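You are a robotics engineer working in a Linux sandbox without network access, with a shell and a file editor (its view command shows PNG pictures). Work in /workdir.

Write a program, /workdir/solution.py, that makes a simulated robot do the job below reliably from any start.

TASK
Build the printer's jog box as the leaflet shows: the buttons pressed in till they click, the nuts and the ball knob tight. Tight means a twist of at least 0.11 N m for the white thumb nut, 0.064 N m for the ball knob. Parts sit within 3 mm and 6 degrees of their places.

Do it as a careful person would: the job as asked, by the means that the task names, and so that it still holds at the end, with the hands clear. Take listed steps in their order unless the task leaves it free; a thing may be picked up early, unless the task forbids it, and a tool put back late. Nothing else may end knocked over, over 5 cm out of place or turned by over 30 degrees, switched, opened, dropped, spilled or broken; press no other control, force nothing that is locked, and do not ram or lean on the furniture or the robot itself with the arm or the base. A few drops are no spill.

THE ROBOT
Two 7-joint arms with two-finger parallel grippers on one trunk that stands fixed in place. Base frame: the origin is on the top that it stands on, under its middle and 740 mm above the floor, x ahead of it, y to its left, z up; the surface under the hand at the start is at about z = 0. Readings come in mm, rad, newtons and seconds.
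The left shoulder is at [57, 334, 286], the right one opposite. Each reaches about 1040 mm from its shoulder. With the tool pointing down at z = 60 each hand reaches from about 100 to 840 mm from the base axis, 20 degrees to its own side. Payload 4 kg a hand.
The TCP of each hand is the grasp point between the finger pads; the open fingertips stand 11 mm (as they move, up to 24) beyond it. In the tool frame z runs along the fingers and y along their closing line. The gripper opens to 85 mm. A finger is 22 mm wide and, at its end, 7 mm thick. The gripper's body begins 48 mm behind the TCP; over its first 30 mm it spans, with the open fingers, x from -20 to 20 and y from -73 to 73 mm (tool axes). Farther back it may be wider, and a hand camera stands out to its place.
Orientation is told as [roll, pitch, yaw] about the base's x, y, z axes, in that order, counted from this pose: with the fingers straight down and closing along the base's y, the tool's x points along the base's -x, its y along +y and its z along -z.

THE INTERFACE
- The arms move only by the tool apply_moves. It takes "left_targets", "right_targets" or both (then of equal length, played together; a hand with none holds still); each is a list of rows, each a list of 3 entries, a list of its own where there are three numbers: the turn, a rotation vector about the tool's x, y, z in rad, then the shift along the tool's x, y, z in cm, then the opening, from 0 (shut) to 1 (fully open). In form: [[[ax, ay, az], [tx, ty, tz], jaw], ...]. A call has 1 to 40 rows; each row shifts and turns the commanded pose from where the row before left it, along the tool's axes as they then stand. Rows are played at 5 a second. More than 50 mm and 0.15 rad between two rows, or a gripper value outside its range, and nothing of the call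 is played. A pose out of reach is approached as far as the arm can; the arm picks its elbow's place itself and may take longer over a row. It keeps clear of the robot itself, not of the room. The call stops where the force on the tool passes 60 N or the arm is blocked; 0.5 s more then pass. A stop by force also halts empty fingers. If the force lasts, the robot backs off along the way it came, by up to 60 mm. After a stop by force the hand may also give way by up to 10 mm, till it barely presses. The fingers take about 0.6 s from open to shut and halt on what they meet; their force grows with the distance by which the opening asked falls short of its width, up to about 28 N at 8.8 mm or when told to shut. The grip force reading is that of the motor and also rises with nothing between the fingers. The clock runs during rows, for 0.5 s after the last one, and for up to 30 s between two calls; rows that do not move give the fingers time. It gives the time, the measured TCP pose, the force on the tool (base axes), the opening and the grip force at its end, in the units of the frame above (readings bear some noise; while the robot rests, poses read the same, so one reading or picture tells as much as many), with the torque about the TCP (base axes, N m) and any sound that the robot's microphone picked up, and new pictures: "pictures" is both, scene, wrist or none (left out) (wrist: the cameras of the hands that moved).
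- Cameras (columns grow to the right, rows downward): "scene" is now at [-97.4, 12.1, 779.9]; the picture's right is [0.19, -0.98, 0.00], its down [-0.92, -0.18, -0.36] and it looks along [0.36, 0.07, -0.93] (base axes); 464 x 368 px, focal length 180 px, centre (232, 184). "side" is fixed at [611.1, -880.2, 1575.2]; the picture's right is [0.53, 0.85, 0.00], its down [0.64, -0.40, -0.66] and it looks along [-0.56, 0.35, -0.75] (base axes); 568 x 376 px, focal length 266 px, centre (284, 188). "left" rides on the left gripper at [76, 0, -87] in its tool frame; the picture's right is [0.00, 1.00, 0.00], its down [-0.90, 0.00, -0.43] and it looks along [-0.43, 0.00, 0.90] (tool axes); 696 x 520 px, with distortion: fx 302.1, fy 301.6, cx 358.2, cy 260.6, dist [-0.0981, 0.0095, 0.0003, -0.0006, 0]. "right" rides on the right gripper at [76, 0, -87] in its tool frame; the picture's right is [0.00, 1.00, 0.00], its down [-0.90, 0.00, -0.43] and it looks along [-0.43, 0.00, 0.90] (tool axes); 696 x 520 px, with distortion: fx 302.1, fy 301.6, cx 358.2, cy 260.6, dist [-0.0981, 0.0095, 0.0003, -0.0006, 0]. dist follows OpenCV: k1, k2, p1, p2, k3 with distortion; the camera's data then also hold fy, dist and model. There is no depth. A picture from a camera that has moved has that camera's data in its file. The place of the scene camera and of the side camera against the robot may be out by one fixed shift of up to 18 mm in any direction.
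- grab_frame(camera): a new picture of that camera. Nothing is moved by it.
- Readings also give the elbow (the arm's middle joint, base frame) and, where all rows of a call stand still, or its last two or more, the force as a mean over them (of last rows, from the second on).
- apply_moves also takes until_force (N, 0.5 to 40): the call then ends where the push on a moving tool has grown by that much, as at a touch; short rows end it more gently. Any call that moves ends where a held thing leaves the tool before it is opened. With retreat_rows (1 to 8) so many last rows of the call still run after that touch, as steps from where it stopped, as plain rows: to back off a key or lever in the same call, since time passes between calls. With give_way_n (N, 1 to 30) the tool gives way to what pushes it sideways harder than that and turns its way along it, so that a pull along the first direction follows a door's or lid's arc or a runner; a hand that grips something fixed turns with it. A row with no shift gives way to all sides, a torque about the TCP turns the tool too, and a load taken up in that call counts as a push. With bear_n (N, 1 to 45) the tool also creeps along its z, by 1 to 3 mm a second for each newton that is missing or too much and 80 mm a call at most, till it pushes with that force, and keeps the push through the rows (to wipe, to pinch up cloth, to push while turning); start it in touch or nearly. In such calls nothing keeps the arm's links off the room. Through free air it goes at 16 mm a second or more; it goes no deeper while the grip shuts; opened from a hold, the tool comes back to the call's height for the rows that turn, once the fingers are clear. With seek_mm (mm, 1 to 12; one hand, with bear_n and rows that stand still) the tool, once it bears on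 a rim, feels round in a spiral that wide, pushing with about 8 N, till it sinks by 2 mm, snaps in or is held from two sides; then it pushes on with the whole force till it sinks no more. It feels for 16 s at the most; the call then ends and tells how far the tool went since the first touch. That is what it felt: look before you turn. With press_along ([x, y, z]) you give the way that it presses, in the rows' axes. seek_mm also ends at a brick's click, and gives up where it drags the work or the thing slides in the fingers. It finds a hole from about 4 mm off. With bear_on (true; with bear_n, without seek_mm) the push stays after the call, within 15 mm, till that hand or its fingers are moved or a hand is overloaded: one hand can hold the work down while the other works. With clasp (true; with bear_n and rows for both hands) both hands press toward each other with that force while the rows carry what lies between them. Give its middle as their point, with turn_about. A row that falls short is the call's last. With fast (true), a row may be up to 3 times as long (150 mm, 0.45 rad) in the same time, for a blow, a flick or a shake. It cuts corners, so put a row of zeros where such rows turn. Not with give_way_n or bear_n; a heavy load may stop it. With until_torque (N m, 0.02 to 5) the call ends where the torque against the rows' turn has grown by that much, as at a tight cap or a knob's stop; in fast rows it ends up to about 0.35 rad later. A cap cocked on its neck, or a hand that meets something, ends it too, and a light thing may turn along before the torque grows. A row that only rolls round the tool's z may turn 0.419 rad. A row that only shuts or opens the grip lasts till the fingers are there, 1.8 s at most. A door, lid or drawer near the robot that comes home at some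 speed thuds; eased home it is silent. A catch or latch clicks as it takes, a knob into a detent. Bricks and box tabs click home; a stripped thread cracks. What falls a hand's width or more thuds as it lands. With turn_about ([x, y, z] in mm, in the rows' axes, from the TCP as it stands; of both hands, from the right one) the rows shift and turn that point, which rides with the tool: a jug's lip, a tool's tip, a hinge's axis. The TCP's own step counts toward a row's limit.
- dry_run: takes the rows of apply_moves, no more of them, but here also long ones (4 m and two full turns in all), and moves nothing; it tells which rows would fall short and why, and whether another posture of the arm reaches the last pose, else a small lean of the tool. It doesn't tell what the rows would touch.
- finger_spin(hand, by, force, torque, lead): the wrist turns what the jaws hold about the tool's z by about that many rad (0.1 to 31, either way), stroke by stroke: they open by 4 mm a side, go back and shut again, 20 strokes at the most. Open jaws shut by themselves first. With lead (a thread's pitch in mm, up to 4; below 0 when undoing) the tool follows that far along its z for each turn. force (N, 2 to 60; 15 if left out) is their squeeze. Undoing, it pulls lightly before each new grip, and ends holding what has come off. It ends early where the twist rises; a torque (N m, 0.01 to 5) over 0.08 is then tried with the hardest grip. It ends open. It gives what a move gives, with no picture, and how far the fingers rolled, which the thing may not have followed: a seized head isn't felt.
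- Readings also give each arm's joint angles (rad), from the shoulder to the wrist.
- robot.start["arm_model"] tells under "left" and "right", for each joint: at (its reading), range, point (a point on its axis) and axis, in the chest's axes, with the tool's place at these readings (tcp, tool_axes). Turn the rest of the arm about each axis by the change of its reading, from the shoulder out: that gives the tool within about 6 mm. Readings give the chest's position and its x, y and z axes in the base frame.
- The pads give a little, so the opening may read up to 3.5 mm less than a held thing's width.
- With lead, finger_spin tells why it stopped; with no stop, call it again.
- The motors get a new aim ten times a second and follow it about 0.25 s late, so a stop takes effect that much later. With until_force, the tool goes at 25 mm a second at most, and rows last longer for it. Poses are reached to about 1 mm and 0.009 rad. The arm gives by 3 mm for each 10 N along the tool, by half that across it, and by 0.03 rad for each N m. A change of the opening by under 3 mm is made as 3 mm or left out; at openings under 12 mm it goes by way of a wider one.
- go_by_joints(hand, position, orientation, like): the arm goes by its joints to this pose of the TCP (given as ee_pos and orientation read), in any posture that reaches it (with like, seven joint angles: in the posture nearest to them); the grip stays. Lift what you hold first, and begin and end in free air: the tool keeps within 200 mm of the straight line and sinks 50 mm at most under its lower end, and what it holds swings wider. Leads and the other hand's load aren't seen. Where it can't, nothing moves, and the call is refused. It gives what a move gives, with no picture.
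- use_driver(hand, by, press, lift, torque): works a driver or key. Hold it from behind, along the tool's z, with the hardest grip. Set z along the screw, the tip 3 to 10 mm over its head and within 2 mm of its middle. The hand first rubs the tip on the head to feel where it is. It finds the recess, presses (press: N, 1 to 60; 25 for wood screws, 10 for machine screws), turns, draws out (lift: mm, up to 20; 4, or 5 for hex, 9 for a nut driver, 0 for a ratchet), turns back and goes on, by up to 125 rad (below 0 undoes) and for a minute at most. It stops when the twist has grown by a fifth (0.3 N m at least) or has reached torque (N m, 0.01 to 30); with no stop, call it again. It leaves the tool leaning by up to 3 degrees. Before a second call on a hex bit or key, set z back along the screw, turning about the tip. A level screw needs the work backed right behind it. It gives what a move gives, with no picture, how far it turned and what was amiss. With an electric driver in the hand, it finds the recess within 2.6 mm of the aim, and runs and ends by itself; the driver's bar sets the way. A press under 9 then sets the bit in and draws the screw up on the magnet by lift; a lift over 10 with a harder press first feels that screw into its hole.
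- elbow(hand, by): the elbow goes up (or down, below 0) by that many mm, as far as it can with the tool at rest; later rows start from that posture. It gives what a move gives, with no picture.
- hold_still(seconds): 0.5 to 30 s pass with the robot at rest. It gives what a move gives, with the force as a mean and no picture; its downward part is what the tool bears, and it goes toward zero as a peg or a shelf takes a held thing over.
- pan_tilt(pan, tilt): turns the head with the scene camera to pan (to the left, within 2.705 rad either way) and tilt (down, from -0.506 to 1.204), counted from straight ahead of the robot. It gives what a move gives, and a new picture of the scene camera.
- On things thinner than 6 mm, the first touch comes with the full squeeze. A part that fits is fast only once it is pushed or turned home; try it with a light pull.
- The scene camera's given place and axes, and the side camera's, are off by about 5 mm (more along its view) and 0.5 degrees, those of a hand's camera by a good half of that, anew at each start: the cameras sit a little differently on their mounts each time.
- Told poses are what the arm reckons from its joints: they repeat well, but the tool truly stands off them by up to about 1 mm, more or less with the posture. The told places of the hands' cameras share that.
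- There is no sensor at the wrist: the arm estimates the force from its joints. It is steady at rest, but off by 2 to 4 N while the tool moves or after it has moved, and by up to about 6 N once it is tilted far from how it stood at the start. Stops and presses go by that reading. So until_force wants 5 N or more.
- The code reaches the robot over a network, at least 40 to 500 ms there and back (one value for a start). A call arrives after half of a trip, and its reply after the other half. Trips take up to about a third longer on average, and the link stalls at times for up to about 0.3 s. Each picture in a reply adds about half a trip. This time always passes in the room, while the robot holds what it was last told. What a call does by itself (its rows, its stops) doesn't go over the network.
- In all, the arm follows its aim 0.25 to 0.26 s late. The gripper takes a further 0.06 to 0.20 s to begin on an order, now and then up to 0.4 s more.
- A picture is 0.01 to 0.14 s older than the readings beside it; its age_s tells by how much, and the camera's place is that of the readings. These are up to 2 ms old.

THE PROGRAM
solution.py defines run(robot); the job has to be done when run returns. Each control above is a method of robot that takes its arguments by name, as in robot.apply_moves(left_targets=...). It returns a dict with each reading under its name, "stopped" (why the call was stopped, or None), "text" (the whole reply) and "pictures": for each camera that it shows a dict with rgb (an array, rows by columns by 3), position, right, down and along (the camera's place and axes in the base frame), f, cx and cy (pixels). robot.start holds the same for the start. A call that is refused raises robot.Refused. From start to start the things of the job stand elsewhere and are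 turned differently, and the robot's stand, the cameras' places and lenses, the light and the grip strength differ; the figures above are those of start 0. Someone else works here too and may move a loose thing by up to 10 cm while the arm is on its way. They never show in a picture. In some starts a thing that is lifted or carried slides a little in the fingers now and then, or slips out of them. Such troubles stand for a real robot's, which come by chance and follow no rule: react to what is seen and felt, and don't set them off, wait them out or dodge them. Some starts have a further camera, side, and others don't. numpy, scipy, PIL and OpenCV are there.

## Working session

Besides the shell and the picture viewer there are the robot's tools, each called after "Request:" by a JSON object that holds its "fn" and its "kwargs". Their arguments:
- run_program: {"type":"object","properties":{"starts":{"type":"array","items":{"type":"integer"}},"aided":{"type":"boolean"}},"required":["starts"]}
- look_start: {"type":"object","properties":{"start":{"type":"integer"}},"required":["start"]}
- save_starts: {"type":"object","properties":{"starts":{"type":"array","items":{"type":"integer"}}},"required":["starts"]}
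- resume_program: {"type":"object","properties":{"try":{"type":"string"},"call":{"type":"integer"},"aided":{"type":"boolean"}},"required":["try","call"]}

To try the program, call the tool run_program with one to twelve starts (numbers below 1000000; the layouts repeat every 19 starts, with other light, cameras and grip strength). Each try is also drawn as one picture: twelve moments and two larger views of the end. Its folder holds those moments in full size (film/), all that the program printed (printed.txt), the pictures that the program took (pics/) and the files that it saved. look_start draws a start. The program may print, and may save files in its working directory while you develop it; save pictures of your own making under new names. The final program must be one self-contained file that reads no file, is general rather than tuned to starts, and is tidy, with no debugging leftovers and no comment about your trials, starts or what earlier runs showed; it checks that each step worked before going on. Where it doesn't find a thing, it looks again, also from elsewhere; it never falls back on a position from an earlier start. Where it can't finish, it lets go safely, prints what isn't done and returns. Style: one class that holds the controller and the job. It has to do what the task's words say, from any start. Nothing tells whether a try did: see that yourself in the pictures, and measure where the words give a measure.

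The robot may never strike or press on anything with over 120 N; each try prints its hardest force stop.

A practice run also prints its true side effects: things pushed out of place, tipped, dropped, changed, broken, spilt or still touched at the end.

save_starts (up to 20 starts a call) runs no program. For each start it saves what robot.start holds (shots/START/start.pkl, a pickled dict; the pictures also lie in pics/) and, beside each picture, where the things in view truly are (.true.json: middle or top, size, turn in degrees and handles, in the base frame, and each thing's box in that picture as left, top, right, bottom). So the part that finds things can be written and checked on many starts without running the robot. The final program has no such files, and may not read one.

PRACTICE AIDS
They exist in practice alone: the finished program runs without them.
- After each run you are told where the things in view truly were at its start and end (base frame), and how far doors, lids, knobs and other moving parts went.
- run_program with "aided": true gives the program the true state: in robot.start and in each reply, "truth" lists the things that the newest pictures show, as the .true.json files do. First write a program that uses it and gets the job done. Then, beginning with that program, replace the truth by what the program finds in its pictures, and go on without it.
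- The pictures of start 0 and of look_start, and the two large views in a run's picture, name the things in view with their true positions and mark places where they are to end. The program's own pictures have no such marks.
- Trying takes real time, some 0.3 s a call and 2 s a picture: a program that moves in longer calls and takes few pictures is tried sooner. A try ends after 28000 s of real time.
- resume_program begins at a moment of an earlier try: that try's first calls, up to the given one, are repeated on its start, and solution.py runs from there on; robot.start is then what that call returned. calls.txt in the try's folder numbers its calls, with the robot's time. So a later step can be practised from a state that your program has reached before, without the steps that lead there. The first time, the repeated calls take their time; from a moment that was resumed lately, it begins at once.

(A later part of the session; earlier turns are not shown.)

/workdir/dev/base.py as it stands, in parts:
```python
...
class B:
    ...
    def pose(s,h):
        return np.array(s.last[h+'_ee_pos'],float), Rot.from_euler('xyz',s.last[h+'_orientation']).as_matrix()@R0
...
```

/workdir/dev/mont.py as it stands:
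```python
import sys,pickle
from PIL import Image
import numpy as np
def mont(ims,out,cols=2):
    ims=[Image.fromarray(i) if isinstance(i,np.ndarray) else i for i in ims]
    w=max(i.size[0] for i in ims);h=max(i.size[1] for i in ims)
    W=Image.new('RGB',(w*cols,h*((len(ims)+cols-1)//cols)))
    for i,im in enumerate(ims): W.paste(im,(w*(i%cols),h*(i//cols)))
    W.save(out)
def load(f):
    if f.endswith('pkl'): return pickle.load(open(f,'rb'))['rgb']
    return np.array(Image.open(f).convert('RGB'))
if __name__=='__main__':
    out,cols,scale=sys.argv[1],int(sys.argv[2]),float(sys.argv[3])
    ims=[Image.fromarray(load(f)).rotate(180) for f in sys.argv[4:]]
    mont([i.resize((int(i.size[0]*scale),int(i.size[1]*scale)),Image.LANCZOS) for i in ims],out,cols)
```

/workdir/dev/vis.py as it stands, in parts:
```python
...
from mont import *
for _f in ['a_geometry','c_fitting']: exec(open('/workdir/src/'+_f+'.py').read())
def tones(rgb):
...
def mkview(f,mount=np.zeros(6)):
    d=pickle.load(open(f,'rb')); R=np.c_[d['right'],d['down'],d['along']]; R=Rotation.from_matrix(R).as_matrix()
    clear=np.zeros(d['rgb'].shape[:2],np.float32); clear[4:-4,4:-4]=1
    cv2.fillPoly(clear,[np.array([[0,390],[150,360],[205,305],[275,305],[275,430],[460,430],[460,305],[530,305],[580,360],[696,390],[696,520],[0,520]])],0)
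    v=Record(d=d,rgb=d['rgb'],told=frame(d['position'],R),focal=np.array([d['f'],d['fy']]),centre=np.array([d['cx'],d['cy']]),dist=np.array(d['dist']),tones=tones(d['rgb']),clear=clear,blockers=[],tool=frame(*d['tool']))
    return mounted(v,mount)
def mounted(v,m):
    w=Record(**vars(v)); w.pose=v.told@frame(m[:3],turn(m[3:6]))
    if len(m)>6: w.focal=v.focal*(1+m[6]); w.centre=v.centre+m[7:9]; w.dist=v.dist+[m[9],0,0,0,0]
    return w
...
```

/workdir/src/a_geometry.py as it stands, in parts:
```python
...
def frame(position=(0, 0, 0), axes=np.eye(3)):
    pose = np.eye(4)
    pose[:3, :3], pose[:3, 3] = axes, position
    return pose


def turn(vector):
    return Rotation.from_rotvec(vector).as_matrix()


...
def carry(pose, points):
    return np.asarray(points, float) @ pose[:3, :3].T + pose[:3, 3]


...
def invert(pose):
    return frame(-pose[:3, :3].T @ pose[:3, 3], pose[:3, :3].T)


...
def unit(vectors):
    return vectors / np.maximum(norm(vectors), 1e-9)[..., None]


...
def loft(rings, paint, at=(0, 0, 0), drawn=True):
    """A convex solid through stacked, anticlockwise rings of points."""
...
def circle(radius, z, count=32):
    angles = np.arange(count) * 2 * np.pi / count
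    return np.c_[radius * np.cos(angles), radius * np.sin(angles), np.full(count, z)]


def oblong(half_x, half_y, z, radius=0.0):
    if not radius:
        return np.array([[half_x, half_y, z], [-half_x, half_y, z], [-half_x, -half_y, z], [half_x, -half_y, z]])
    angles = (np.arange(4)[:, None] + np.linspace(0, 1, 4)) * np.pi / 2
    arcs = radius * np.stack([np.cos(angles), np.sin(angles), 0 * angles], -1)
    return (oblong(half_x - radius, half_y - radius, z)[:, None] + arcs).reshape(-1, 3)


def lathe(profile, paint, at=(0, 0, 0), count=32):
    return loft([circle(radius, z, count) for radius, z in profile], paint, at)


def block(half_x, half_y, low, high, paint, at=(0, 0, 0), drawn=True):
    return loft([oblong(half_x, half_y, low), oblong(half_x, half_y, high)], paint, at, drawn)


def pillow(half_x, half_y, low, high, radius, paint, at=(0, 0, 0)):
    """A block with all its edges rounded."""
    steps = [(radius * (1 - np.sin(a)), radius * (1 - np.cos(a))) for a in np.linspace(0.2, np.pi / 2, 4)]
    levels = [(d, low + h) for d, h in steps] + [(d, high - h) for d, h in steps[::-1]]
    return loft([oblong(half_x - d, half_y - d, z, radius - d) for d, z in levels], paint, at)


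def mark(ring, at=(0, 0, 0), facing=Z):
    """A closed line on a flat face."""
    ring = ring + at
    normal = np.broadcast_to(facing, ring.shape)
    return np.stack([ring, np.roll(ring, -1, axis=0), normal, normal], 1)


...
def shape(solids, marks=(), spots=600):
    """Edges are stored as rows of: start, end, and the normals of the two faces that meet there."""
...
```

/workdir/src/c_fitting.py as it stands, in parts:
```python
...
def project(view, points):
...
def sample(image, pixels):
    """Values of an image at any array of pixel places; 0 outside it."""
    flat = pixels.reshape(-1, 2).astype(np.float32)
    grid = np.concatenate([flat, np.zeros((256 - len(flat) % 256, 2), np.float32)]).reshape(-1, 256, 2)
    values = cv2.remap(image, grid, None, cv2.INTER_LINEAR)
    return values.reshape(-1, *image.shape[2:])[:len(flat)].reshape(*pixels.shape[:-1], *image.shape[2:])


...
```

View /tmp/a.png

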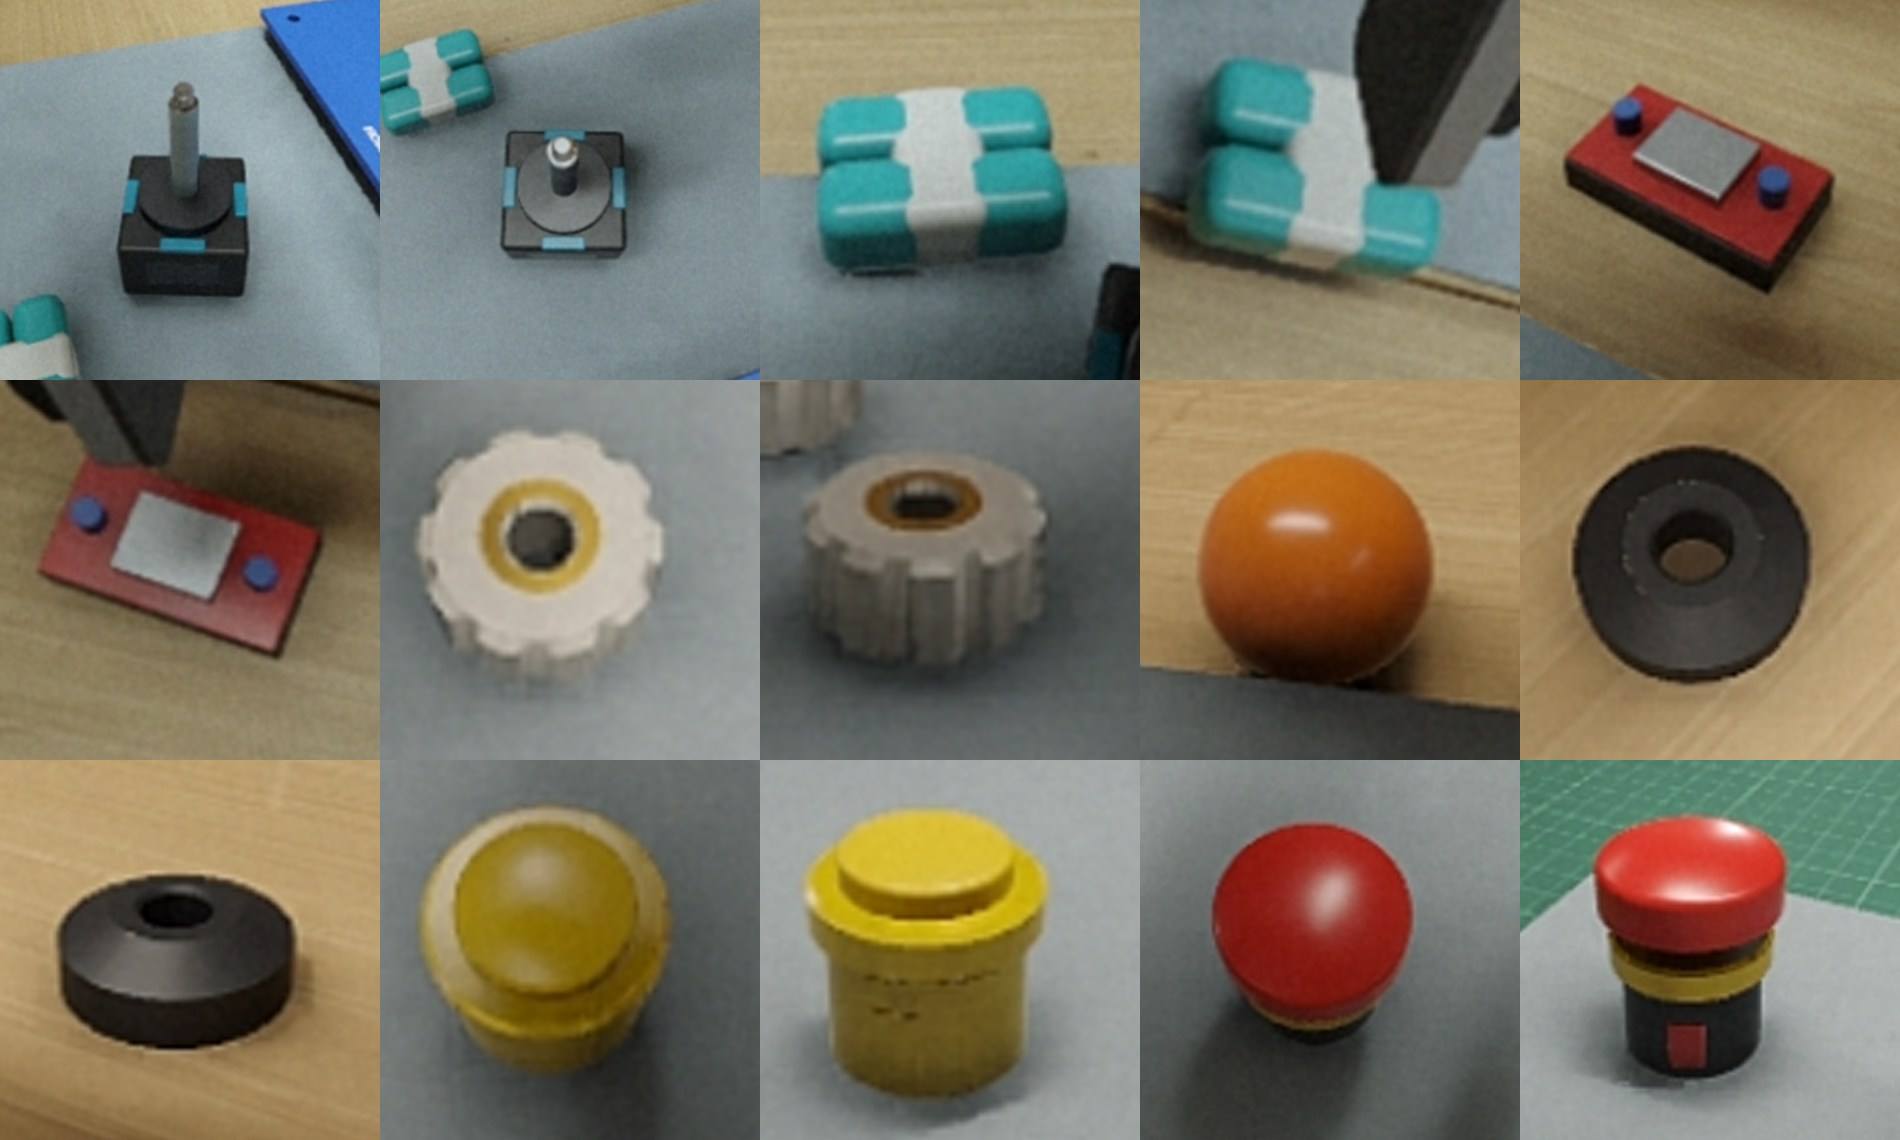

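```bash
cd /workdir; cat > src/b_parts.py <<'E'


# ---------------------------------------------------------------- the kit
# Each thing's origin is the middle of its underside. The case and the panel are long along y.

BOARD_TOP = 8.0
CASE_FLOOR, RIB_TOP, CASE_RIM, PANEL_TOP, STUD_TOP = 4.0, 12.0, 46.0, 51.0, 57.0
BAYS = {'radio': (-64, 24, 13), 'battery': (-8, 23, 17), 'joystick': (60, 21, 21)}
STUDS = [(51, -96), (-51, 96)]
HOLES = [('white button', -34, 0), ('green button', -34, -41), ('yellow button', -34, -82),
         ('black button', 14, -41), ('black button', 14, -82), ('stop button', 14, 2)]


def case_solids():
    solids = [block(64, 109, 0, CASE_FLOOR - 0.1, 'white', drawn=False)]
    for side in (-1, 1):
        solids += [block(1.5, 103, CASE_FLOOR, CASE_RIM, 'white', (side * 63.5, 0, 0)),
                   block(58, 1.5, CASE_FLOOR, CASE_RIM, 'white', (0, side * 108.5, 0))]
        for y, half_x, half_y in BAYS.values():
            solids.append(block(half_x + 3.7, 1.5, CASE_FLOOR, RIB_TOP, 'white', (0, y + side * (half_y + 2.2), 0)))
            solids += [block(1.5, (half_y - 8.3) / 2, CASE_FLOOR, RIB_TOP, 'white',
                             (side * (half_x + 2.2), y + end * (half_y + 9.7) / 2, 0)) for end in (-1, 1)]
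    solids += [lathe([(8, CASE_FLOOR), (8, CASE_RIM)], 'white', (x, y, 0), 20) for x, y in STUDS]
    return solids + stud_solids()


def stud_solids():
    return [lathe([(3, CASE_RIM), (3, STUD_TOP - 1), (2, STUD_TOP)], 'metal', (x, y, 0), 12) for x, y in STUDS]


def panel_shape():
    holes = [(x, y, 12.3) for _, x, y in HOLES] + [(x, y, 3.3) for x, y in STUDS] + [(0, BAYS['joystick'][0], 10)]
    return shape([block(65, 110, 0, 5, 'blue'), block(7.2, 29, 5, 25, 'blue', (57, 0, 0))],
                 [mark(circle(radius, 5), (x, y, 0)) for x, y, radius in holes])


def joystick_shape():
    tabs = [block(2 + 5 * abs(y), 2 + 5 * abs(x), 28, 29, 'cyan', (18.5 * x, 18.5 * y, 0))
            for x, y in ((1, 0), (-1, 0), (0, 1), (0, -1))]
    return shape([block(21, 21, 0, 28, 'black'), lathe([(16, 28), (16, 34)], 'black'),
                  lathe([(4.5, 34), (4.5, 72)], 'metal', count=16),
                  lathe([(3, 72), (3, 78)], 'metal', count=16)] + tabs)


def battery_shape():
    return shape([pillow(23, 8.5, 0, 17, 5, 'teal', (0, side * 8.5, 0)) for side in (-1, 1)]
                 + [block(7, 17.05, -0.05, 17.05, 'white', drawn=False)])


def radio_shape():
    return shape([block(24, 13, 0, 9, 'black'), block(24.03, 13.03, 8, 9.05, 'red', drawn=False),
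                  block(10, 8.75, 9, 13, 'metal')]
                 + [lathe([(2.9, 9), (2.9, 14.5)], 'blue', (side * 17, 0, 0), 12) for side in (-1, 1)])


def nut_shape():
    return shape([lathe([(11.7, 0), (11.7, 14)], 'white'),
                  loft([circle(6, 13), circle(6, 14.05)], 'brass', drawn=False)],
                 [mark(circle(6, 14.05)), mark(circle(3.3, 14.05))])


def ball_shape():
    return shape([lathe([(16.8 * np.cos(a), 14.5 + 16.8 * np.sin(a)) for a in np.linspace(-1.04, 1.45, 16)], 'orange')])


def collar_shape():
    return shape([lathe([(16, 0), (16, 8), (8, 12)], 'black')], [mark(circle(5, 12))])


def button_shape(paint):
    return shape([lathe([(11.6, 0), (11.6, 18.5)], paint), lathe([(14, 18.5), (14, 23.3)], paint),
                  lathe([(10, 23.3), (10, 27), (5, 28.5)], paint)])


def stop_shape():
    return shape([lathe([(11.6, 0), (11.6, 29)], 'black'), lathe([(14, 18.5), (14, 23.3)], 'yellow'),
                  lathe([(15.4, 29), (15.4, 37.5), (8, 40.5)], 'red')])


def kit_shapes():
    shapes = {'case': shape(case_solids(), spots=1200), 'panel': panel_shape(), 'joystick': joystick_shape(),
              'battery': battery_shape(), 'radio': radio_shape(), 'nut': nut_shape(), 'ball': ball_shape(),
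              'collar': collar_shape(), 'stop button': stop_shape()}
    shapes.update({paint + ' button': button_shape(paint) for paint in ('white', 'green', 'yellow', 'black')})
    return shapes
E
sed -i "s/\['a_geometry','c_fitting'\]/['a_geometry','b_parts','c_fitting']/" dev/vis.py
cat > dev/c2.py <<'E'
from vis import *
import time,collections
t=time.time(); S=kit_shapes(); print(time.time()-t,{k:len(s.skin.spots) for k,s in S.items()})
N={'ball knob':'ball','battery block':'battery','black push button':'black button','dust collar':'collar','green push button':'green button','jog box case':'case','joystick unit':'joystick','radio module':'radio','stop button':'stop button','white push button':'white button','white thumb nut':'nut','yellow push button':'yellow button','button panel':'panel'}
def tpose(t): return frame([*t['centre'][:2],t['foot_top_z'][0]],turn([0,0,np.radians(t['yaw']+90)]))
out=collections.defaultdict(list)
for s in range(2,9):
  for h in 'lr':
    vs=[mkview(f'/workdir/runs/007_start{s}/s{k}{h}.pkl') for k in range(4)]
    T=[t for v in vs for t in v.d['truth']]; T=list({(t['name'],tuple(t['centre'])):t for t in T}.values())
    big=[(S[N[t['name']]],tpose(t)) for t in T if t['name'] in('jog box case','button panel')]
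    m=fit(lambda x:[(b,p,mounted(v,x)) for v in vs for b,p in big],[3,3,3,.006,.006,.006],[8,6,4,3,2,2],most=300)
    vs=[mounted(v,m) for v in vs]
    cp=big[0][1] if big[0][0] is S['case'] else big[1][1]
    def cols(v,P):
        px=project(v,P); ok=(sample(v.clear,px)>.99)&((P-v.pose[:3,3])@v.pose[:3,2]>30); return sample(v.rgb.astype(np.float32),px[ok])
    g=np.stack(np.meshgrid(np.arange(-50,51,5),np.arange(-90,91,5),[4]),-1).reshape(-1,3)
    W=np.concatenate([cols(v,carry(cp,g)) for v in vs]); w=np.median(W/W.mean(1,keepdims=True),0)
    print(s,h,np.round(m[:3],1),np.round(m[3:]*1e3,1),np.round(w,3),np.median(W).round())
    for v in vs:
        for t in v.d['truth']:
            if t['name'] in N and t['tilt']==0:
                b=S[N[t['name']]]; p=tpose(t); eye=unit(carry(invert(p),v.pose[:3,3])-b.middle)
                vis=(b.skin.shown[(SIGHTS@eye).argmax()]>0)&(b.skin.normals@eye>0.35)
                for pa in set(b.skin.paints):
                    P=b.skin.spots[vis&(b.skin.paints==pa)]
                    if len(P): out[pa+'/'+N[t['name']]].append(cols(v,carry(p,P))/w)
        g=np.stack(np.meshgrid(np.arange(-135,136,9),np.arange(-360,361,9),[0]),-1).reshape(-1,3); g=g[(abs(g[:,1])>150)&~((g[:,1]>0)&(g[:,0]>-30))]
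        out['board'].append(cols(v,carry(cp,g))/w)
        g=np.stack(np.meshgrid(np.arange(150,500,9),np.arange(480,600,9),[0]),-1).reshape(-1,3); out['wood'].append(cols(v,g*1.)/w)
        g=np.stack(np.meshgrid(np.arange(490,600,9),np.arange(-500,-380,9),[0]),-1).reshape(-1,3); out['wood'].append(cols(v,g*1.)/w)
        g=np.stack(np.meshgrid(np.arange(20,130,5),np.arange(-260,-160,5),[0]),-1).reshape(-1,3); out['mat'].append(cols(v,g*1.)/w)
out={k:np.concatenate(v) for k,v in out.items()}
pickle.dump(out,open('/tmp/cols.pkl','wb'))
E
cd dev; python3 c2.py
```

```text
1.9295434951782227 {'case': 1152, 'panel': 586, 'joystick': 486, 'battery': 436, 'radio': 410, 'nut': 557, 'ball': 600, 'collar': 600, 'stop button': 425, 'white button': 415, 'green button': 415, 'yellow button': 415, 'black button': 415}
2 l [-2.   2.2  3.5] [-8.5 -2.2  0.3] [1.005 1.009 0.986] 189.0
2 r [ 2.7  3.6 -0.3] [4.3 5.  0.7] [1.075 0.99  0.935] 174.0
3 l [ 1.3  1.9 -4.3] [-2.6  2.8 -1.3] [0.996 1.012 0.992] 189.0
3 r [ 2.  -1.4  2.6] [-5.3 -2.4 -0.8] [1.006 1.016 0.978] 165.0
4 l [ 0.5  2.9 -8.4] [0.6 0.2 1.7] [1.073 1.053 0.875] 175.0
4 r [ 0.3  0.7 -2.6] [ 1.   4.6 -4.3] [1.03  1.012 0.958] 164.0
5 l [ 0.4 -0.5  2.6] [-4.5 -1.9 -4.5] [0.955 1.019 1.026] 156.0
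5 r [ 1.2 -0.8  0.2] [-3.3  5.8 -4.2] [0.996 1.011 0.993] 157.0
6 l [ 2.  -0.1 -8.1] [-5.   0.1 -3.9] [1.034 1.009 0.958] 163.0
6 r [ 0.9  1.1 -1.1] [-4.9 -0.2  1.7] [1.103 1.001 0.896] 141.0
7 l [ 3.  -0.4 -1.2] [-1.1  1.9  6.8] [1.033 0.996 0.971] 162.0
7 r [ 0.9 -0.5 -5.1] [-5.8  0.4  0.4] [0.977 1.015 1.008] 156.0
8 l [-0.3  0.3  3. ] [-6.4 -0.2  0.9] [1.022 1.01  0.968] 157.0
8 r [-0.6  1.2  4.4] [ 1.5  4.6 -4.9] [1.032 0.999 0.97 ] 133.0
```

```bash
cd /workdir; cat > dev/c3.py <<'E'
from vis import *
out=pickle.load(open('/tmp/cols.pkl','rb'))
def feat(c):
    s=c.sum(-1)+60
    return np.stack([(c[...,0]-c[...,1])/s,(c[...,0]+c[...,1]-2*c[...,2])/2/s,np.log(s/3/150)],-1)
ims=[]
for k,c in sorted(out.items()):
    f=feat(c); q=np.percentile(f,[16,50,84],axis=0)
    print('%-22s'%k,len(c),' | '.join(' '.join('%6.3f'%x for x in q[:,i]) for i in range(3)))
    im=np.full((230,460,3),235,np.uint8)
    cv2.line(im,(115,0),(115,230),(190,190,190)); cv2.line(im,(0,115),(230,115),(190,190,190)); cv2.line(im,(230,60),(460,60),(190,190,190))
    for a,cc in list(zip(f,c))[::max(1,len(c)//2500)]:
        cc=tuple(float(x) for x in cc)
        cv2.circle(im,(int(115+a[0]*250),int(115-a[1]*250)),1,cc,-1); cv2.circle(im,(int(240+np.hypot(a[0],a[1])*400),int(60-a[2]*100)),1,cc,-1)
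    cv2.putText(im,k,(2,12),0,.45,(0,0,0)); cv2.rectangle(im,(0,0),(459,229),(0,0,0)); ims.append(im)
mont(ims,'/tmp/a.png',4)
E
cd dev; python3 c3.py
```

```text
black/black button     5914 -0.079 -0.017  0.000 | -0.032 -0.017 -0.004 | -1.302 -0.947 -0.493
black/collar           2686 -0.015 -0.001  0.031 | -0.024 -0.008  0.046 | -1.020 -0.806 -0.491
black/joystick         3343 -0.029 -0.005  0.047 | -0.035 -0.011  0.083 | -1.164 -0.835 -0.384
black/radio            1138  0.044  0.162  0.269 |  0.007  0.098  0.149 | -0.942 -0.464 -0.213
black/stop button      733 -0.056 -0.004  0.108 | -0.031  0.018  0.174 | -1.400 -1.078 -0.559
blue/panel             8369 -0.116 -0.082 -0.044 | -0.265 -0.206 -0.125 | -0.299 -0.111  0.058
blue/radio             98  0.041  0.120  0.214 | -0.079 -0.017  0.057 | -0.758 -0.561 -0.252
board                  29835 -0.026 -0.023 -0.020 | -0.034 -0.031 -0.027 | -0.100  0.057  0.173
brass/nut              1030  0.010  0.020  0.032 |  0.019  0.045  0.079 | -0.506 -0.098  0.173
cyan/joystick          221 -0.156 -0.116 -0.049 | -0.130 -0.095 -0.045 | -0.614 -0.291 -0.037
green/green button     2439 -0.275 -0.198 -0.099 |  0.000  0.030  0.047 | -0.854 -0.361 -0.114
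mat                    13969 -0.153 -0.144 -0.133 | -0.039 -0.033 -0.023 | -0.525 -0.369 -0.224
metal/case             68 -0.002  0.001  0.005 | -0.003  0.002  0.007 | -0.312 -0.010  0.205
metal/joystick         382 -0.027 -0.001  0.037 | -0.034 -0.002  0.070 | -0.837 -0.417 -0.095
metal/radio            411 -0.001  0.025  0.155 | -0.008  0.010  0.077 | -0.357 -0.025  0.252
orange/ball            4954  0.143  0.199  0.233 |  0.165  0.270  0.304 | -0.508 -0.333 -0.165
red/radio              812  0.119  0.220  0.293 |  0.059  0.115  0.158 | -0.544 -0.383 -0.171
red/stop button        2096  0.156  0.323  0.410 |  0.098  0.184  0.232 | -0.611 -0.384 -0.158
teal/battery           2530 -0.209 -0.147 -0.024 | -0.117 -0.074 -0.002 | -0.582 -0.140  0.127
white/battery          912 -0.056 -0.009  0.006 | -0.035 -0.006  0.031 | -0.255  0.211  0.359
white/case             10379 -0.003  0.000  0.002 | -0.003  0.000  0.006 | -0.252  0.112  0.278
white/nut              6820 -0.012 -0.000  0.013 | -0.013  0.001  0.025 | -0.287  0.044  0.295
white/white button     3632 -0.019 -0.003  0.001 | -0.008 -0.001  0.008 | -0.401  0.068  0.321
wood                   12809  0.042  0.050  0.058 |  0.091  0.104  0.118 | -0.177 -0.052  0.107
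yellow/stop button     401  0.025  0.059  0.141 |  0.095  0.177  0.231 | -0.931 -0.664 -0.402
yellow/yellow button   3162  0.018  0.041  0.054 |  0.095  0.231  0.318 | -0.632 -0.146  0.062
```

View /tmp/a.png

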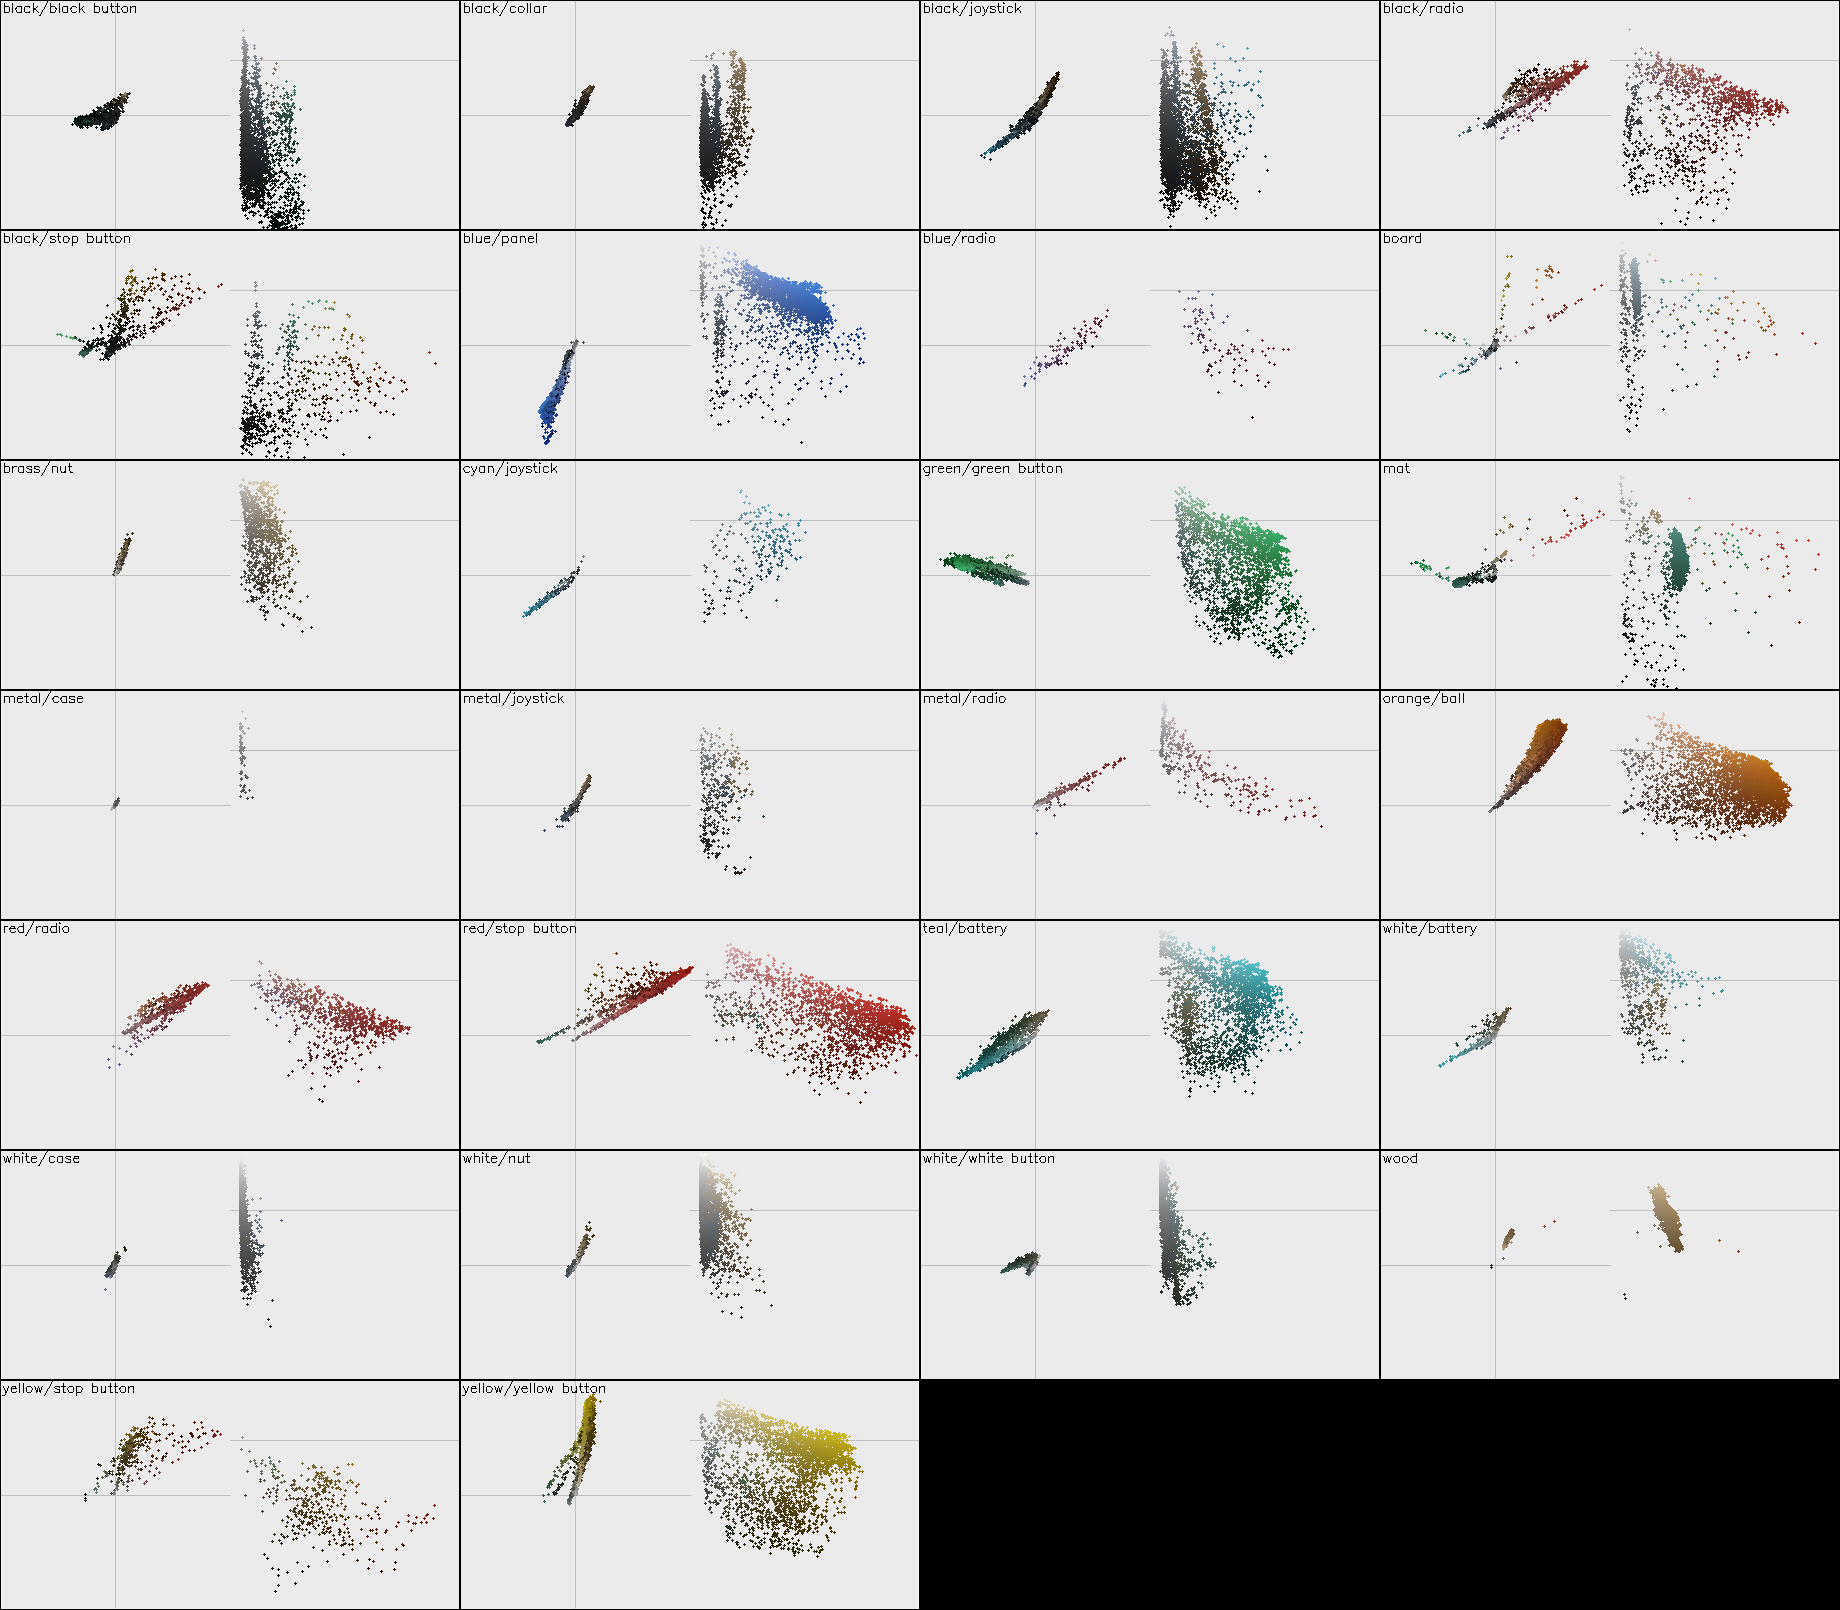

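```bash
cd /workdir; cat > dev/f1.py <<'E'
from vis import *
mL=np.load('/tmp/mL.npy'); mR=np.load('/tmp/mR.npy')
def fingertip(w): return np.interp(w,[12,25,40,55,70,85],[24.3,24,22.4,20,15.9,10.8])
def finger_solids(w):
    tip,S=fingertip(w),[]
    for s in (-1,1):
        S.append(block(11,3.75,tip-38,tip,'k',(0,s*(w/2+3.75),0)))
        S.append(loft([oblong(19.5,15,-62)+[0,s*(np.interp(w,[0,85],[48,58])),0],oblong(14,15,tip-46)+[0,s*(w/2+17),0],oblong(11,4,tip-22)+[0,s*(w/2+8),0]],'k'))
    return S
ims=[]
for w in (85,55,25,0):
    f=f'/workdir/runs/003_start0/fing{w}.pkl'; d=pickle.load(open(f,'rb')); v=mkview(f,mL if d['hand']=='left' else mR)
    im=cv2.resize((255*(v.rgb/255.)**.55).astype(np.uint8),None,fx=1.35,fy=1.35)
    for so in finger_solids(d['width']):
        for e in so.edges:
            P=project(v,carry(v.tool,e[0]+np.linspace(0,1,5)[:,None]*(e[1]-e[0])))*1.35
            cv2.polylines(im,[P.astype(np.int32)],False,(255,0,0),1)
    ims.append(im[330:][::-1,::-1].copy()); print(d['width'],d['hand'])
mont(ims,'/tmp/a.png',2)
E
cd dev; python3 f1.py
```

```text
Traceback (most recent call last):
  File "/workdir/dev/f1.py", line 12, in <module>
    f=f'/workdir/runs/003_start0/fing{w}.pkl'; d=pickle.load(open(f,'rb')); v=mkview(f,mL if d['hand']=='left' else mR)
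                                                                                             ~^^^^^^^^
KeyError: 'hand'
```

View /tmp/a.png

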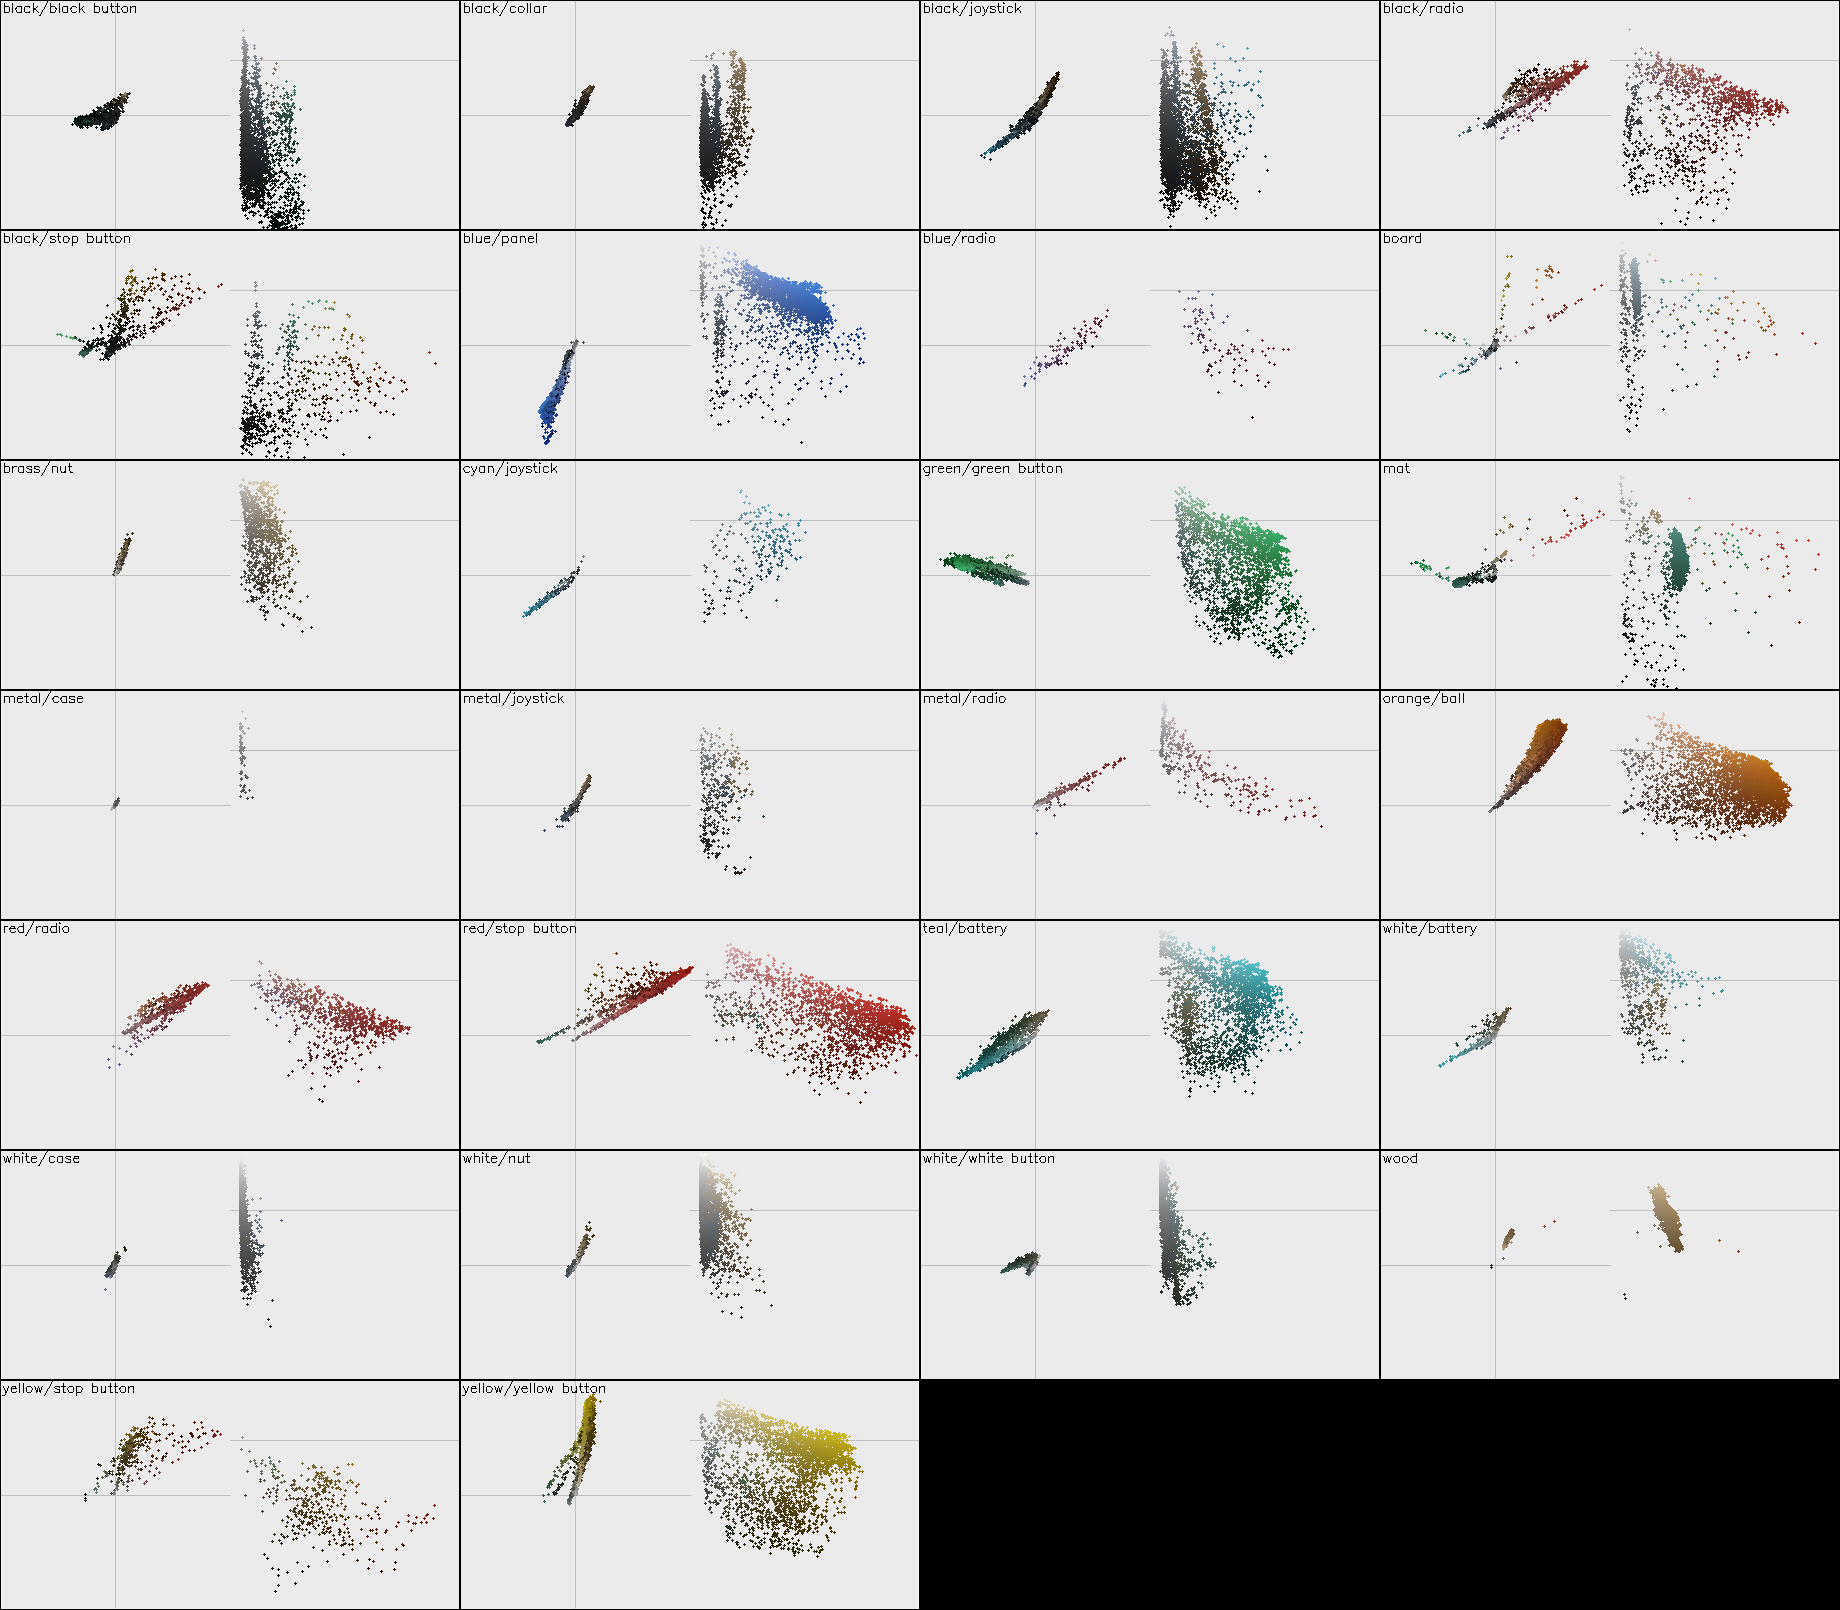

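```bash
cd /workdir; cat > dev/f1.py <<'E'
from vis import *
mL=np.load('/tmp/mL.npy'); mR=np.load('/tmp/mR.npy')
def fingertip(w): return np.interp(w,[12,25,40,55,70,85],[24.3,24,22.4,20,15.9,10.8])
def finger_solids(w):
    tip,S=fingertip(w),[]
    knuckle=np.interp(w,[0,85],[57,62])
    for s in (-1,1):
        def level(hx,a,b,z): return oblong(hx,(b-a)/2,z)+[0,s*(a+b)/2,0]
        S.append(loft([level(11,w/2,w/2+14,tip-38),level(11,w/2,w/2+7,tip)],'k'))
        S.append(loft([level(19.5,w/2+1,w/2+32,tip-56),level(19.5,w/2+1,w/2+24,tip-38)],'k'))
        S.append(loft([level(19.5,6,knuckle+6,-80),level(19.5,w/2+1,w/2+32,tip-56)],'k'))
    S.append(block(37,43,-140,-66,'k'))
    return S
ims=[]
for w in (85,55,25,0):
    f=f'/workdir/runs/003_start0/fing{w}.pkl'; d=pickle.load(open(f,'rb')); v=mkview(f,mL if d['position'][1]>0 else mR)
    im=cv2.resize((255*(v.rgb/255.)**.55).astype(np.uint8),None,fx=1.35,fy=1.35)
    for so in finger_solids(w):
        for e in so.edges:
            P=project(v,carry(v.tool,e[0]+np.linspace(0,1,5)[:,None]*(e[1]-e[0])))*1.35
            cv2.polylines(im,[P.astype(np.int32)],False,(255,0,0),1)
    ims.append(im[330:][::-1,::-1].copy()); print(d.get('width'),d['position'])
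mont(ims,'/tmp/f.png',2)
E
cd dev; python3 f1.py
```

```text
85.1 [353.5 559.4 146.5]
55.1 [354.  560.1 147.2]
25.2 [353.1 559.9 147.4]
0.0 [354.9 560.4 147.5]
```

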